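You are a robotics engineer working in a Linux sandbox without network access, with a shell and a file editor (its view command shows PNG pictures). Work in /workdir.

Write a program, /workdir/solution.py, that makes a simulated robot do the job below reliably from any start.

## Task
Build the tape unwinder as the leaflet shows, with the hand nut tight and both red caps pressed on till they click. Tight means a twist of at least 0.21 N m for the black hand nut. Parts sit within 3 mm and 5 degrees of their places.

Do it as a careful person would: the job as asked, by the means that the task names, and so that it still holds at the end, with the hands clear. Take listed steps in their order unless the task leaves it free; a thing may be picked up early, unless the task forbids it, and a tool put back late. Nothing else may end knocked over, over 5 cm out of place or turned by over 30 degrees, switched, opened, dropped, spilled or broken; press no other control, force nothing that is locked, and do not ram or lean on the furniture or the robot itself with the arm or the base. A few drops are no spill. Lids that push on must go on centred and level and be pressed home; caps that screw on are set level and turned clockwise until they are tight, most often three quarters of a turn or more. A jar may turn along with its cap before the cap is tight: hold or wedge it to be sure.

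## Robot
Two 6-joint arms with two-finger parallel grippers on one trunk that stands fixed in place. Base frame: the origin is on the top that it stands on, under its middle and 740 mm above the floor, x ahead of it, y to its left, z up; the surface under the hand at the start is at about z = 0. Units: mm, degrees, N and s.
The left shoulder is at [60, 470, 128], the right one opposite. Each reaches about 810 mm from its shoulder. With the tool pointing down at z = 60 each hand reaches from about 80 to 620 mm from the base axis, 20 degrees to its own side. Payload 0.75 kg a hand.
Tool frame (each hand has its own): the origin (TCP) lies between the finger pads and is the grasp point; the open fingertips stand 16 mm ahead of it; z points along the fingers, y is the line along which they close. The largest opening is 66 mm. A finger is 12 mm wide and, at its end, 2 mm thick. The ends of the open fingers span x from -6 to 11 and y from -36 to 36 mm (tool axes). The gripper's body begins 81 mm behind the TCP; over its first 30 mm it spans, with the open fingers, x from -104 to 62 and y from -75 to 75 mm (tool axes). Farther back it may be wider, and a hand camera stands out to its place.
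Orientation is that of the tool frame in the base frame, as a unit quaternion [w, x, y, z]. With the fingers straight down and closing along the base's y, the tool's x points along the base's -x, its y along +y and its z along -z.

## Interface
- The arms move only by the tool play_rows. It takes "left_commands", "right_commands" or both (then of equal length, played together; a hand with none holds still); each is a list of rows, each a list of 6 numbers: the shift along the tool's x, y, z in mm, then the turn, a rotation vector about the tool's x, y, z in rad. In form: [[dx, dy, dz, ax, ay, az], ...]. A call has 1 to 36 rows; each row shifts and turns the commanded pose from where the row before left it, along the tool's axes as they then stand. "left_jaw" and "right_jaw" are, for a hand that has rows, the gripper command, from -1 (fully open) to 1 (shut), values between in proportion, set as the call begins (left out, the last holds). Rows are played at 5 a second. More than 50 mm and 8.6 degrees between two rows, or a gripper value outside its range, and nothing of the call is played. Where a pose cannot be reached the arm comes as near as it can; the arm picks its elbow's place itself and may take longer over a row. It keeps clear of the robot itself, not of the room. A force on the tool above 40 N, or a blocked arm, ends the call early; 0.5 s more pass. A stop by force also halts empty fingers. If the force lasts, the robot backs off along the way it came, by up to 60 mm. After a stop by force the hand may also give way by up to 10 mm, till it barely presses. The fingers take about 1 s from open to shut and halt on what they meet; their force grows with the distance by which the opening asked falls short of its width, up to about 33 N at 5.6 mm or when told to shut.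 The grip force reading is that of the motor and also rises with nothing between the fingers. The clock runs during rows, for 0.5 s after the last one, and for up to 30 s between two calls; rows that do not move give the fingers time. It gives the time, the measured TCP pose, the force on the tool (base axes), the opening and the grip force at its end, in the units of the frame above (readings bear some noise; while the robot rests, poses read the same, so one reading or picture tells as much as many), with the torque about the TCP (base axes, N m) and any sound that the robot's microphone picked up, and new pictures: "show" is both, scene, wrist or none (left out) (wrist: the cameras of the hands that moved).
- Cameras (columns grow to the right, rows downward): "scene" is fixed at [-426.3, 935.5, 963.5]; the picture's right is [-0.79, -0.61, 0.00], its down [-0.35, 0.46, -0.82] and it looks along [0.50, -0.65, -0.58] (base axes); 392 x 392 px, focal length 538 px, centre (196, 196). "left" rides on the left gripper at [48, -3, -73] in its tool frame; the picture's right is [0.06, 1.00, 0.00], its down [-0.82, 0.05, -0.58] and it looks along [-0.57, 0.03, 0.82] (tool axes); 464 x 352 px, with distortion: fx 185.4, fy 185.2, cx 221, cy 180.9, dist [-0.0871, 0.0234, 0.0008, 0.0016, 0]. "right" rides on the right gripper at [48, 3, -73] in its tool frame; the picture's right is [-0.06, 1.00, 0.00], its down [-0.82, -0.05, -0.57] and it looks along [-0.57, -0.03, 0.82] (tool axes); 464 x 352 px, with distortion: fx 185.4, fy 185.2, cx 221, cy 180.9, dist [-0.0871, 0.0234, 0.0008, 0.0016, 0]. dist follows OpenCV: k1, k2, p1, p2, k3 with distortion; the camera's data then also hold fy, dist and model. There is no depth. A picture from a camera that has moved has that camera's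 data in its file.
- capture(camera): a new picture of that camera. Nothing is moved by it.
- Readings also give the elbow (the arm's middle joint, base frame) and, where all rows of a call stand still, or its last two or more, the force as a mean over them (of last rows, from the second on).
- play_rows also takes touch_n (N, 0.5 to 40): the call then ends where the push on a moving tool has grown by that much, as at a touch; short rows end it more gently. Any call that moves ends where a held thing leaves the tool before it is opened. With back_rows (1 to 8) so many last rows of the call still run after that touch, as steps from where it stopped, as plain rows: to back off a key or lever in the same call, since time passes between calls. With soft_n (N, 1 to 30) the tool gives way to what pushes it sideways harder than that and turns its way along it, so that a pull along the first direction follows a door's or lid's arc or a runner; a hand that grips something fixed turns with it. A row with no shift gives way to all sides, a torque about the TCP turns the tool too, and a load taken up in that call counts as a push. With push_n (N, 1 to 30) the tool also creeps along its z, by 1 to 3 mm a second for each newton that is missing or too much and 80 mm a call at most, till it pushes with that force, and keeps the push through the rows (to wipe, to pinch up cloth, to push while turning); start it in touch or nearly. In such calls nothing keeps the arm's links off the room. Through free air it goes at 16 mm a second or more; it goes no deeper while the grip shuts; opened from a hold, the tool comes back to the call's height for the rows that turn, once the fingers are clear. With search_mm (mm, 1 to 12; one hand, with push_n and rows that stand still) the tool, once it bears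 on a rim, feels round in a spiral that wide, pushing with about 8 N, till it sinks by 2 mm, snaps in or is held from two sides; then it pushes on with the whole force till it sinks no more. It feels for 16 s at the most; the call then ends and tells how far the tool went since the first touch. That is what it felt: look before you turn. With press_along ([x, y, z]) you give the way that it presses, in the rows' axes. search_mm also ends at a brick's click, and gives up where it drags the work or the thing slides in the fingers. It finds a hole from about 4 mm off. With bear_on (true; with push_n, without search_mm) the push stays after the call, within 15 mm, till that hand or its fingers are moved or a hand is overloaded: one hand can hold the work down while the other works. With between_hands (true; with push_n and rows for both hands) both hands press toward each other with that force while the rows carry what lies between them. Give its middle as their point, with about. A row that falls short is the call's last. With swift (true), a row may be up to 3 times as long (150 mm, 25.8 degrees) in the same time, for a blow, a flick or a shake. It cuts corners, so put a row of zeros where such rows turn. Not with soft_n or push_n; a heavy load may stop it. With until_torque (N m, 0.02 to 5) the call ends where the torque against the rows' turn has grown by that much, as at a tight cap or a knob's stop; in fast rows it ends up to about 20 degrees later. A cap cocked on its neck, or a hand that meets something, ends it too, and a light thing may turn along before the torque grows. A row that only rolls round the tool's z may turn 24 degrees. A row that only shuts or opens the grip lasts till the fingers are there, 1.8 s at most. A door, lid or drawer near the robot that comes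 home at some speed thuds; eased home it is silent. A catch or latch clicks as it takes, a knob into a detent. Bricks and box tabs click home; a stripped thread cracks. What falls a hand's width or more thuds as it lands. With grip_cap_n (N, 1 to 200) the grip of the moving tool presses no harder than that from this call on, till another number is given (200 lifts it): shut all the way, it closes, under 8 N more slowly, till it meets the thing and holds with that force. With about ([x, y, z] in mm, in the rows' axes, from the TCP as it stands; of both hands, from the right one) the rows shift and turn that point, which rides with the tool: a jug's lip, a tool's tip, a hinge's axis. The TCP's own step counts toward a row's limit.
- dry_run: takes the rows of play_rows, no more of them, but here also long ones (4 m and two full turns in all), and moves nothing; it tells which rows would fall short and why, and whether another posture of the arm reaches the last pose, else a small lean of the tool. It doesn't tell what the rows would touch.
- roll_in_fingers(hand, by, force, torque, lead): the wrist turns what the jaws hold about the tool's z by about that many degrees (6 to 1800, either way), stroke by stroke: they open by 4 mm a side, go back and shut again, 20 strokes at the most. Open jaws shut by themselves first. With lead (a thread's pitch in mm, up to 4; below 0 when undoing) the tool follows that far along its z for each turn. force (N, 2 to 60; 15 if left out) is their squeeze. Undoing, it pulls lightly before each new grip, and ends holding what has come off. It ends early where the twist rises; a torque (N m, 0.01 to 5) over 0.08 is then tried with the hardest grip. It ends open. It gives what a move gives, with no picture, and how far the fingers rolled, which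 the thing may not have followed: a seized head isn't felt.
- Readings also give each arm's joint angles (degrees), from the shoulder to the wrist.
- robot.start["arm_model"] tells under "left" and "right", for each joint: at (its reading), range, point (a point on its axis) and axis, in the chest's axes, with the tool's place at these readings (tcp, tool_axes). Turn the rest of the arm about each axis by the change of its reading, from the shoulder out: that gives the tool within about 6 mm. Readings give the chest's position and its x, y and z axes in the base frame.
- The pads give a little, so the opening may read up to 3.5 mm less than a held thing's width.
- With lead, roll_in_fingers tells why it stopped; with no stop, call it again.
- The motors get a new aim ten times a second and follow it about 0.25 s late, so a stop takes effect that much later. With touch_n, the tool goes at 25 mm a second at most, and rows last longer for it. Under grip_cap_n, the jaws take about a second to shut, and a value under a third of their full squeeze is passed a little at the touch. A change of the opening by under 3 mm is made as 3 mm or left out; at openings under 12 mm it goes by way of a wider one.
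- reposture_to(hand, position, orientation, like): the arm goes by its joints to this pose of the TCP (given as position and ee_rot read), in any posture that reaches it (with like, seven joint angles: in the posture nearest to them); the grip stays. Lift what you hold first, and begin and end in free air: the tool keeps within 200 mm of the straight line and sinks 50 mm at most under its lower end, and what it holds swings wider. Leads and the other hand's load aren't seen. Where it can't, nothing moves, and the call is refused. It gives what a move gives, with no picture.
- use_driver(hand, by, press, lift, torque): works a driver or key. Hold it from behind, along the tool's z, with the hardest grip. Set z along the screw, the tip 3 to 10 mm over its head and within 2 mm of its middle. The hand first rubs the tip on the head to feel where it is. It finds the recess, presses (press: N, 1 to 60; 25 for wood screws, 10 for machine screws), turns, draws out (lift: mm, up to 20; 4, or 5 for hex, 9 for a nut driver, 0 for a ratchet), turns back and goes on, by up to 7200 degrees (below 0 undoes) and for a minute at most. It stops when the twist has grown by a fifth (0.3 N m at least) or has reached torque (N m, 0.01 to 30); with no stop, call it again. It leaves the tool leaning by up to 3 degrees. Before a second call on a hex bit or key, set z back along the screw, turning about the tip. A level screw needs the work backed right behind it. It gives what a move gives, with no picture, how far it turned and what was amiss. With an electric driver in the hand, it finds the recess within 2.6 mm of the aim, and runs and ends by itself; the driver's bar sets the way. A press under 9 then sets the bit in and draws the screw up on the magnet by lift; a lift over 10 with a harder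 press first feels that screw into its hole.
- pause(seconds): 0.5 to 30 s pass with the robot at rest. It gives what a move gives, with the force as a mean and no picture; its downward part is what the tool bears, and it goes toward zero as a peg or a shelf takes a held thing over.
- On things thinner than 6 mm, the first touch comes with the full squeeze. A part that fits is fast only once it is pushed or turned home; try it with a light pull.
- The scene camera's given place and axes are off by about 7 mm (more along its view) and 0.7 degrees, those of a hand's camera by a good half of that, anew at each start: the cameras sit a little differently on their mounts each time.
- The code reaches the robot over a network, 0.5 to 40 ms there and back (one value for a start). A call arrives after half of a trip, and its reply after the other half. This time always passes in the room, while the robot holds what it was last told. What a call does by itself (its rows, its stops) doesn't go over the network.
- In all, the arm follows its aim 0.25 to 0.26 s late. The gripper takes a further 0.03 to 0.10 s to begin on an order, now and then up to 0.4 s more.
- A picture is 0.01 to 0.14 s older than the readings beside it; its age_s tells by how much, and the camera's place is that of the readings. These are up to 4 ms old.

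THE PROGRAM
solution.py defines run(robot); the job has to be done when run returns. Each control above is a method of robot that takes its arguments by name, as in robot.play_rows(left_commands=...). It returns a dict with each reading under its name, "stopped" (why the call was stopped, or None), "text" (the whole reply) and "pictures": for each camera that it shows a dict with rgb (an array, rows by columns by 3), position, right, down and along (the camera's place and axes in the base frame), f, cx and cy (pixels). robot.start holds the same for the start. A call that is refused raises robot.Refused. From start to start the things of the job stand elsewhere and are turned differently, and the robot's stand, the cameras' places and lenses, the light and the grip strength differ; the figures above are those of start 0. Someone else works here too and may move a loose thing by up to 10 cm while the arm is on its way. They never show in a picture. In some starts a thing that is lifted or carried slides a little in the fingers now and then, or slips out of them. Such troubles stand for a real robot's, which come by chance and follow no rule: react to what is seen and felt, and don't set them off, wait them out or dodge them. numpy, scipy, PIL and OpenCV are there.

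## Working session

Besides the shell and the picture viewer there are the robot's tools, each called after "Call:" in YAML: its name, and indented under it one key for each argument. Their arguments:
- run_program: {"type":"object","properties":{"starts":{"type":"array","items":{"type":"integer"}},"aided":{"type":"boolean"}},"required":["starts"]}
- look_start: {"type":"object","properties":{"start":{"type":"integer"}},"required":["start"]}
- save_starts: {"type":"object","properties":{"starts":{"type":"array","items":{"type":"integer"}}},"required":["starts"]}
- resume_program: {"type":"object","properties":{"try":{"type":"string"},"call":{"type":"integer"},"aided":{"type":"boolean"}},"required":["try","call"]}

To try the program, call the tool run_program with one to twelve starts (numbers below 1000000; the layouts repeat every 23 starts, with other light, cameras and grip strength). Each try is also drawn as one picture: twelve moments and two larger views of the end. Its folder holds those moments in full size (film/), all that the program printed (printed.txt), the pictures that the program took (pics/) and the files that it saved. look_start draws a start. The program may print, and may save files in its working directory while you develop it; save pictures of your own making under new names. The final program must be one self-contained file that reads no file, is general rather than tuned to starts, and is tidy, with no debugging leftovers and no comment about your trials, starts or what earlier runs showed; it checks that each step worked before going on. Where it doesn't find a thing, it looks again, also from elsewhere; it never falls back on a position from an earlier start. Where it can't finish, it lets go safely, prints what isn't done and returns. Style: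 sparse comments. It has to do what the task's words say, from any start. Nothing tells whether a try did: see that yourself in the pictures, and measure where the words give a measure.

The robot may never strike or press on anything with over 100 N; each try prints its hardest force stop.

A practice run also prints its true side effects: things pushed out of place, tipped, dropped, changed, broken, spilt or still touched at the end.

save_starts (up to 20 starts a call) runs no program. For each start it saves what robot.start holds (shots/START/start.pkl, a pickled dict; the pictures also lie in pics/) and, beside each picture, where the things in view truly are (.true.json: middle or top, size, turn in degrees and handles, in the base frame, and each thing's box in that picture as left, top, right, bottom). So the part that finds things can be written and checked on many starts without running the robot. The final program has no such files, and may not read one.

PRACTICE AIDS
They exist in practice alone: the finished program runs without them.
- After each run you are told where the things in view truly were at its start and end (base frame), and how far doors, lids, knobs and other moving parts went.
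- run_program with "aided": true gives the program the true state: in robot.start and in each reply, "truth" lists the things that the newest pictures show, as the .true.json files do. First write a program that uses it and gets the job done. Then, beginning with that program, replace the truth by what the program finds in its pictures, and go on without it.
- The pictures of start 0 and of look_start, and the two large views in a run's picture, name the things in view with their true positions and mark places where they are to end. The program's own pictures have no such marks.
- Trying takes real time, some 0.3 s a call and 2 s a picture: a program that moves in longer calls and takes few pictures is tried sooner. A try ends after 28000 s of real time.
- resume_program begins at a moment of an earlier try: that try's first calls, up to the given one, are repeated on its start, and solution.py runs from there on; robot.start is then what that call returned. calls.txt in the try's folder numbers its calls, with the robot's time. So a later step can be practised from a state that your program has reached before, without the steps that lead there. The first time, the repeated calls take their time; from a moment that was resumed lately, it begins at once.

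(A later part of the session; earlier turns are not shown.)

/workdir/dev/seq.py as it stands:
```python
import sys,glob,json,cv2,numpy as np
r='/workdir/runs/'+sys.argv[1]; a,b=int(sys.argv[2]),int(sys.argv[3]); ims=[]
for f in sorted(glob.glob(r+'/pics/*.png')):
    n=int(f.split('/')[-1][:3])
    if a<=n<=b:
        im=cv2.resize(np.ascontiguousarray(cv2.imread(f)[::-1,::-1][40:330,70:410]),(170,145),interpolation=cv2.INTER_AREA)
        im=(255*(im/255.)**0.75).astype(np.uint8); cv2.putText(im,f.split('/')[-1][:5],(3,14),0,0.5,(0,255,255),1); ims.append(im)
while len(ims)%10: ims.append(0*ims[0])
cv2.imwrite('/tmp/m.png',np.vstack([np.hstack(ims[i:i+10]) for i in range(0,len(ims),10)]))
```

View /tmp/m.png

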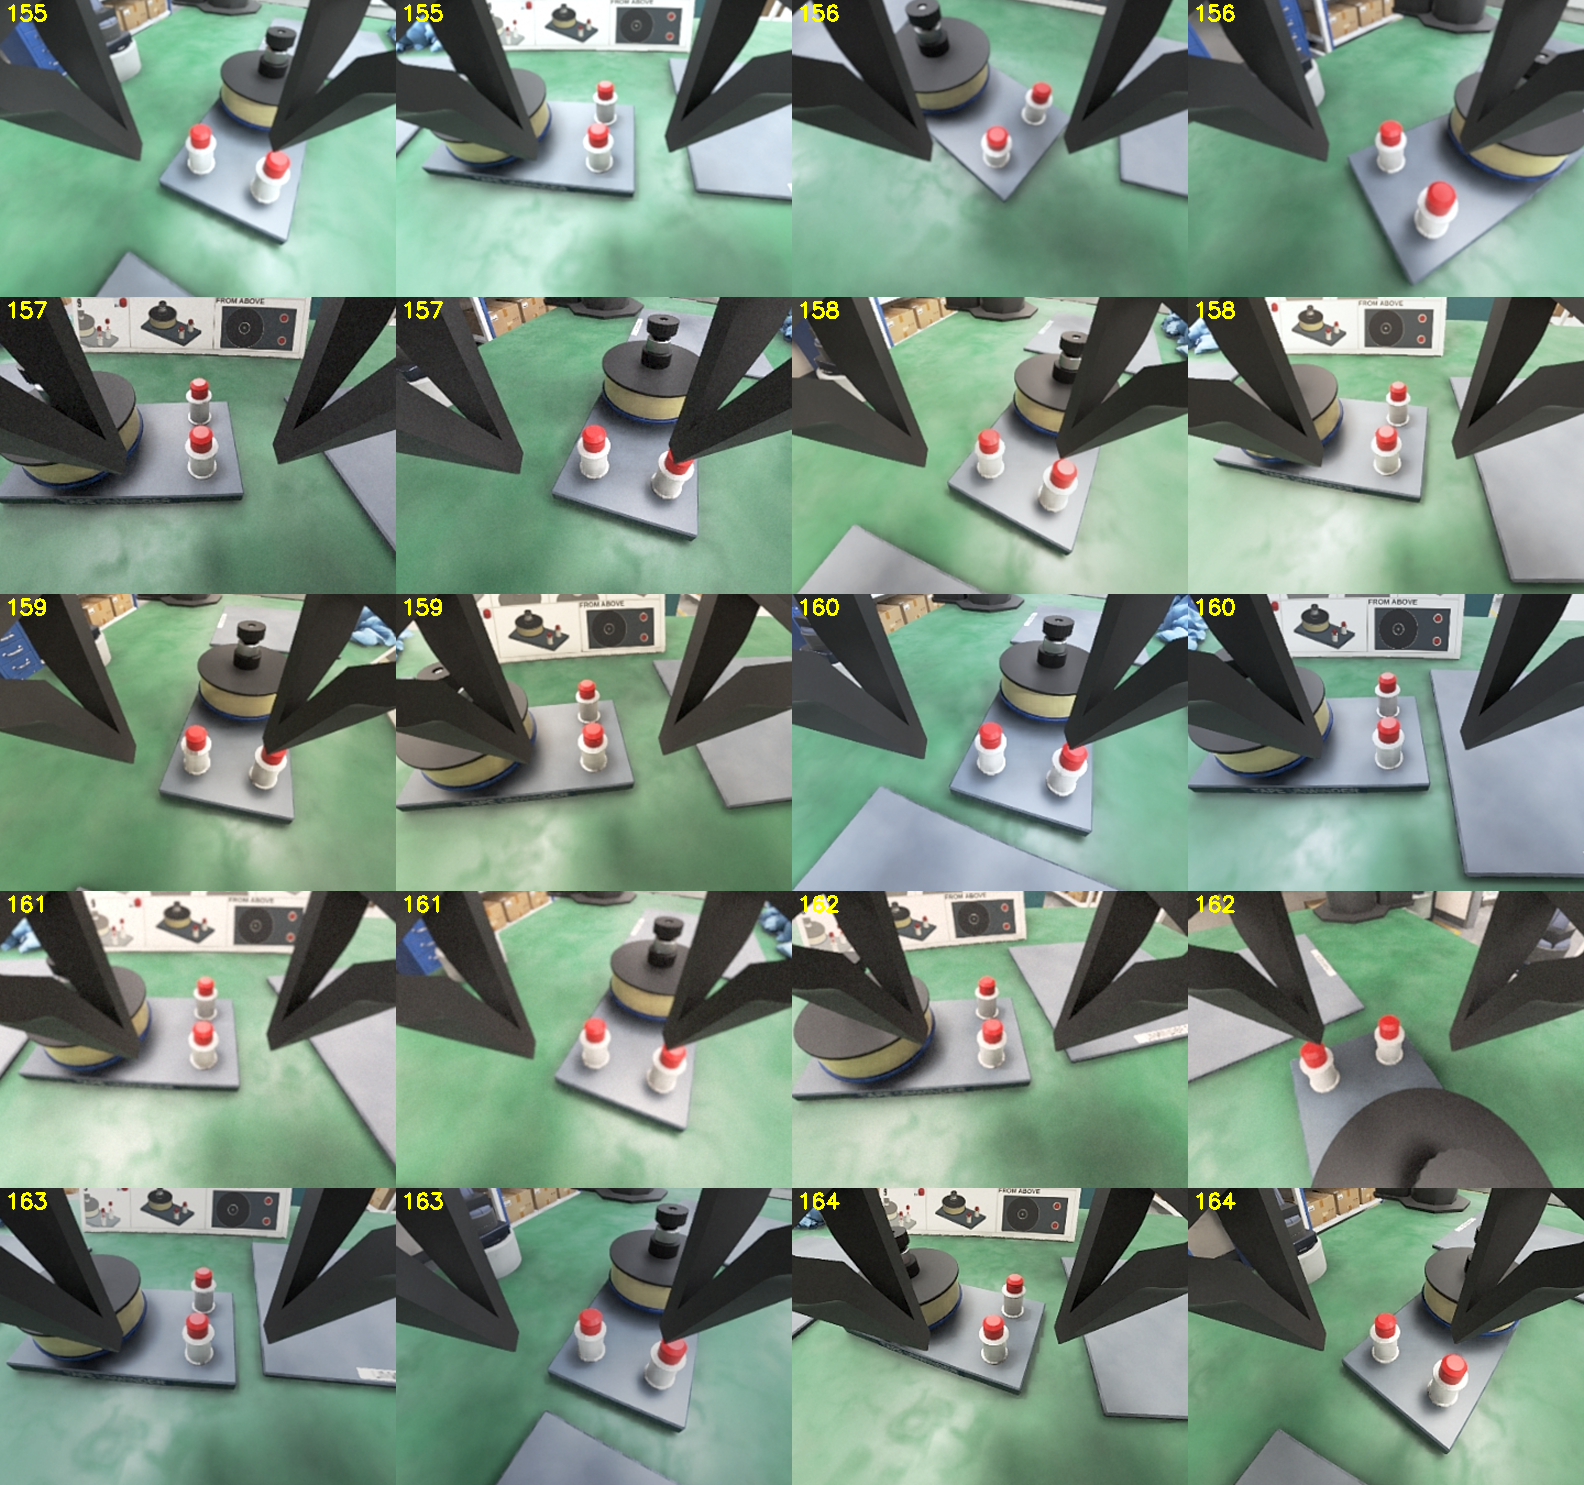

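View /workdir/runs/024_start163/film.png

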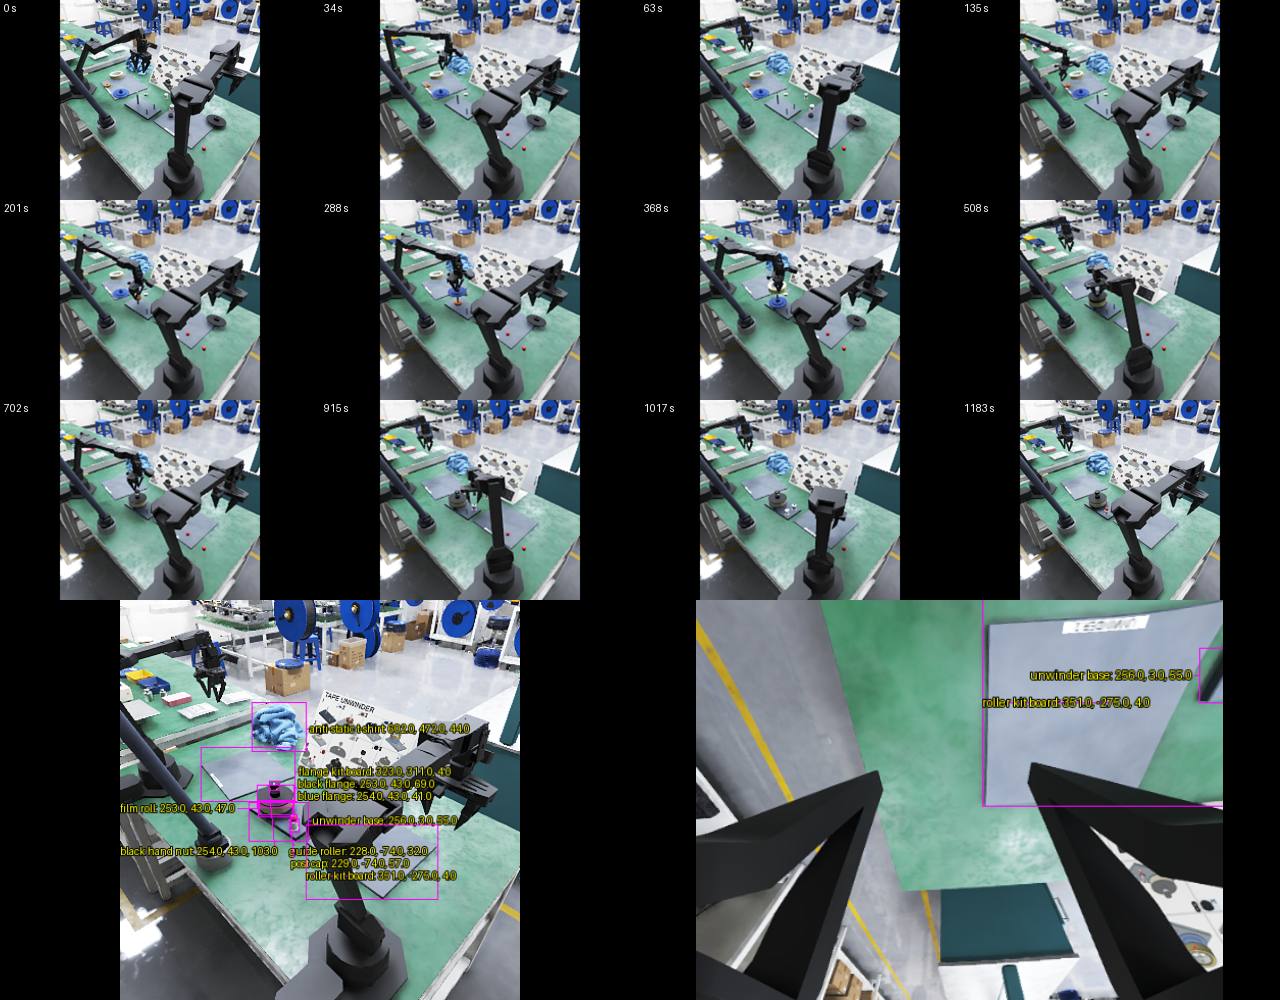

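```bash
cd /workdir; python3 dev/seq.py 024_start164 50 700; cp /tmp/m.png /tmp/m164.png; python3 dev/seq.py 024_start158 400 700; cp /tmp/m.png /tmp/m158.png; grep -nE "open\(|pickle|truth|imwrite|import os|json|aided" solution.py; echo ---; grep -nE "print\(|#" solution.py; echo ---; for d in runs/024_*; do cmp $d/solution.py solution.py; done; awk 'length>120' solution.py | wc -l
```

```text
796:    def open(self, opening):
1465:            arm.open(min(66, max(kind.opening, arm.width + 10)))
1498:        arm.open(arm.held.kind.release)
1590:                arm.open(42)
---
280:# The outline of a finger as the hand camera sees it: far edge, tip, near edge (tool axes, y from the pad).
673:    colour: tuple  # shares of red and green
674:    shade: int  # 1 if lighter than what it lies on, -1 if darker
675:    level: float  # the height at which it shows best from above
714:FOOTING = 550  # how far to each side the robot stands on its bench
1152:            if kind is NUT:  # black does not stand out on the black flange
1334:    seat: float  # the height of its foot when it is home
1335:    rest: float  # and when it is merely put on
1351:# Stations for the hand cameras: radius, azimuth, height, yaw, pitch, roll.
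1608:                print(f"The hand nut is tight at {twist:.2f} N m.")
1681:                print(f"Trying again: {reason}.")
1693:        print(f"Stopped: {trouble}. Not done:", ", ".join(step.kind.name for step in job.steps))
---
0
```

View /tmp/m164.png

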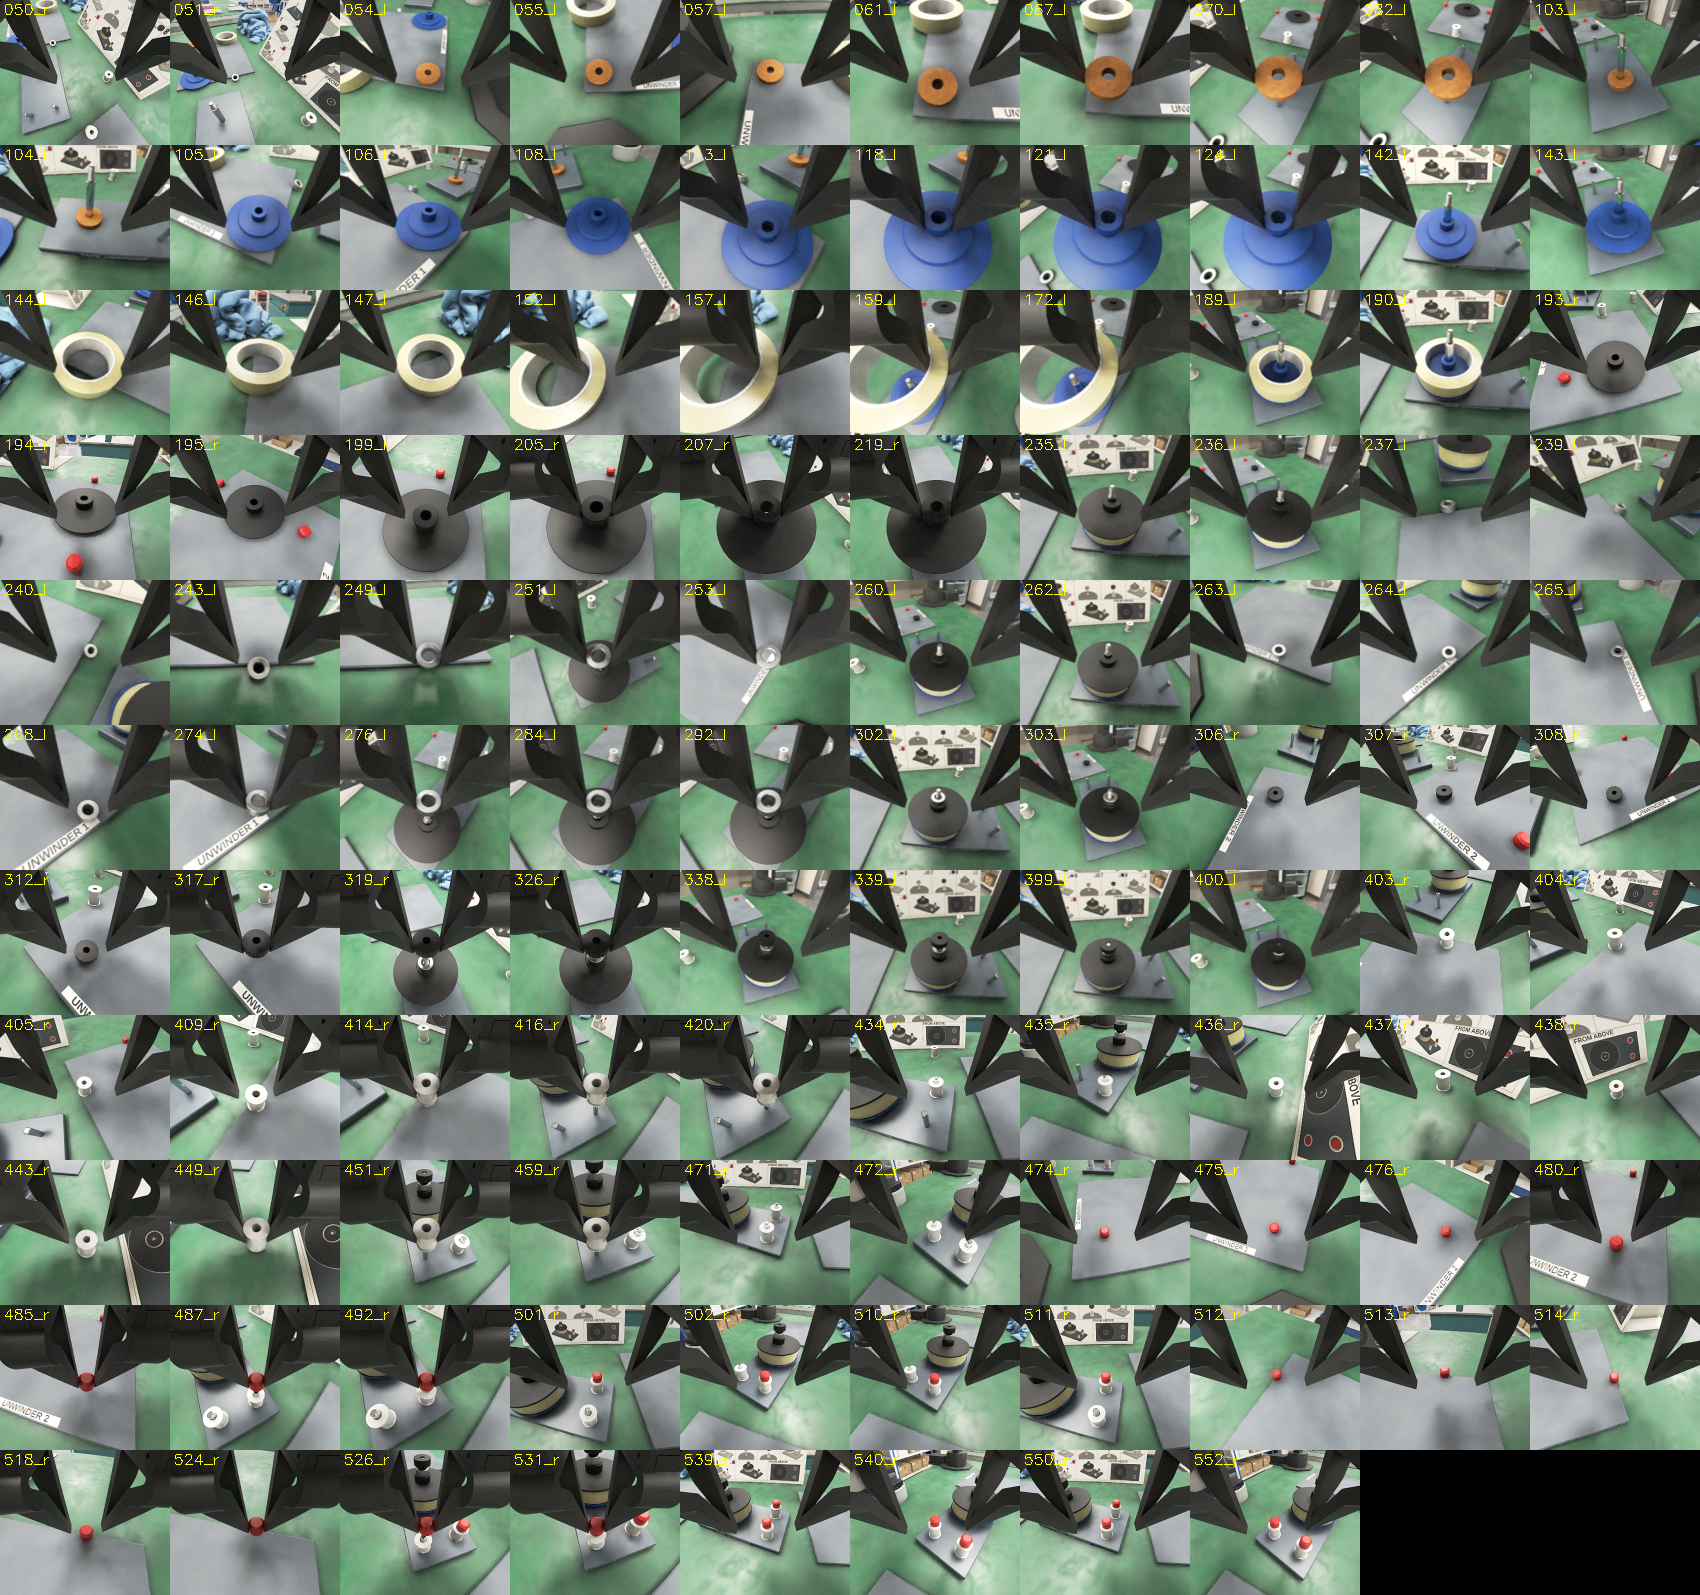

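View /tmp/m158.png

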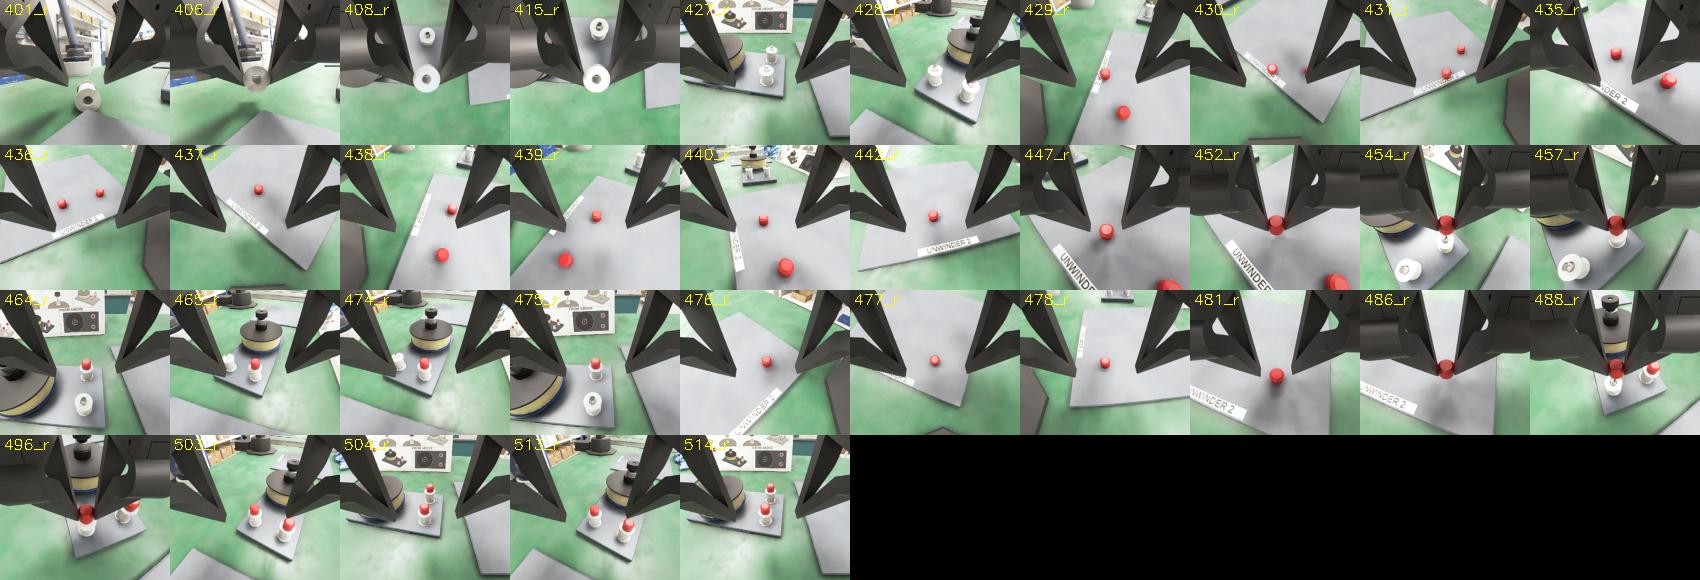

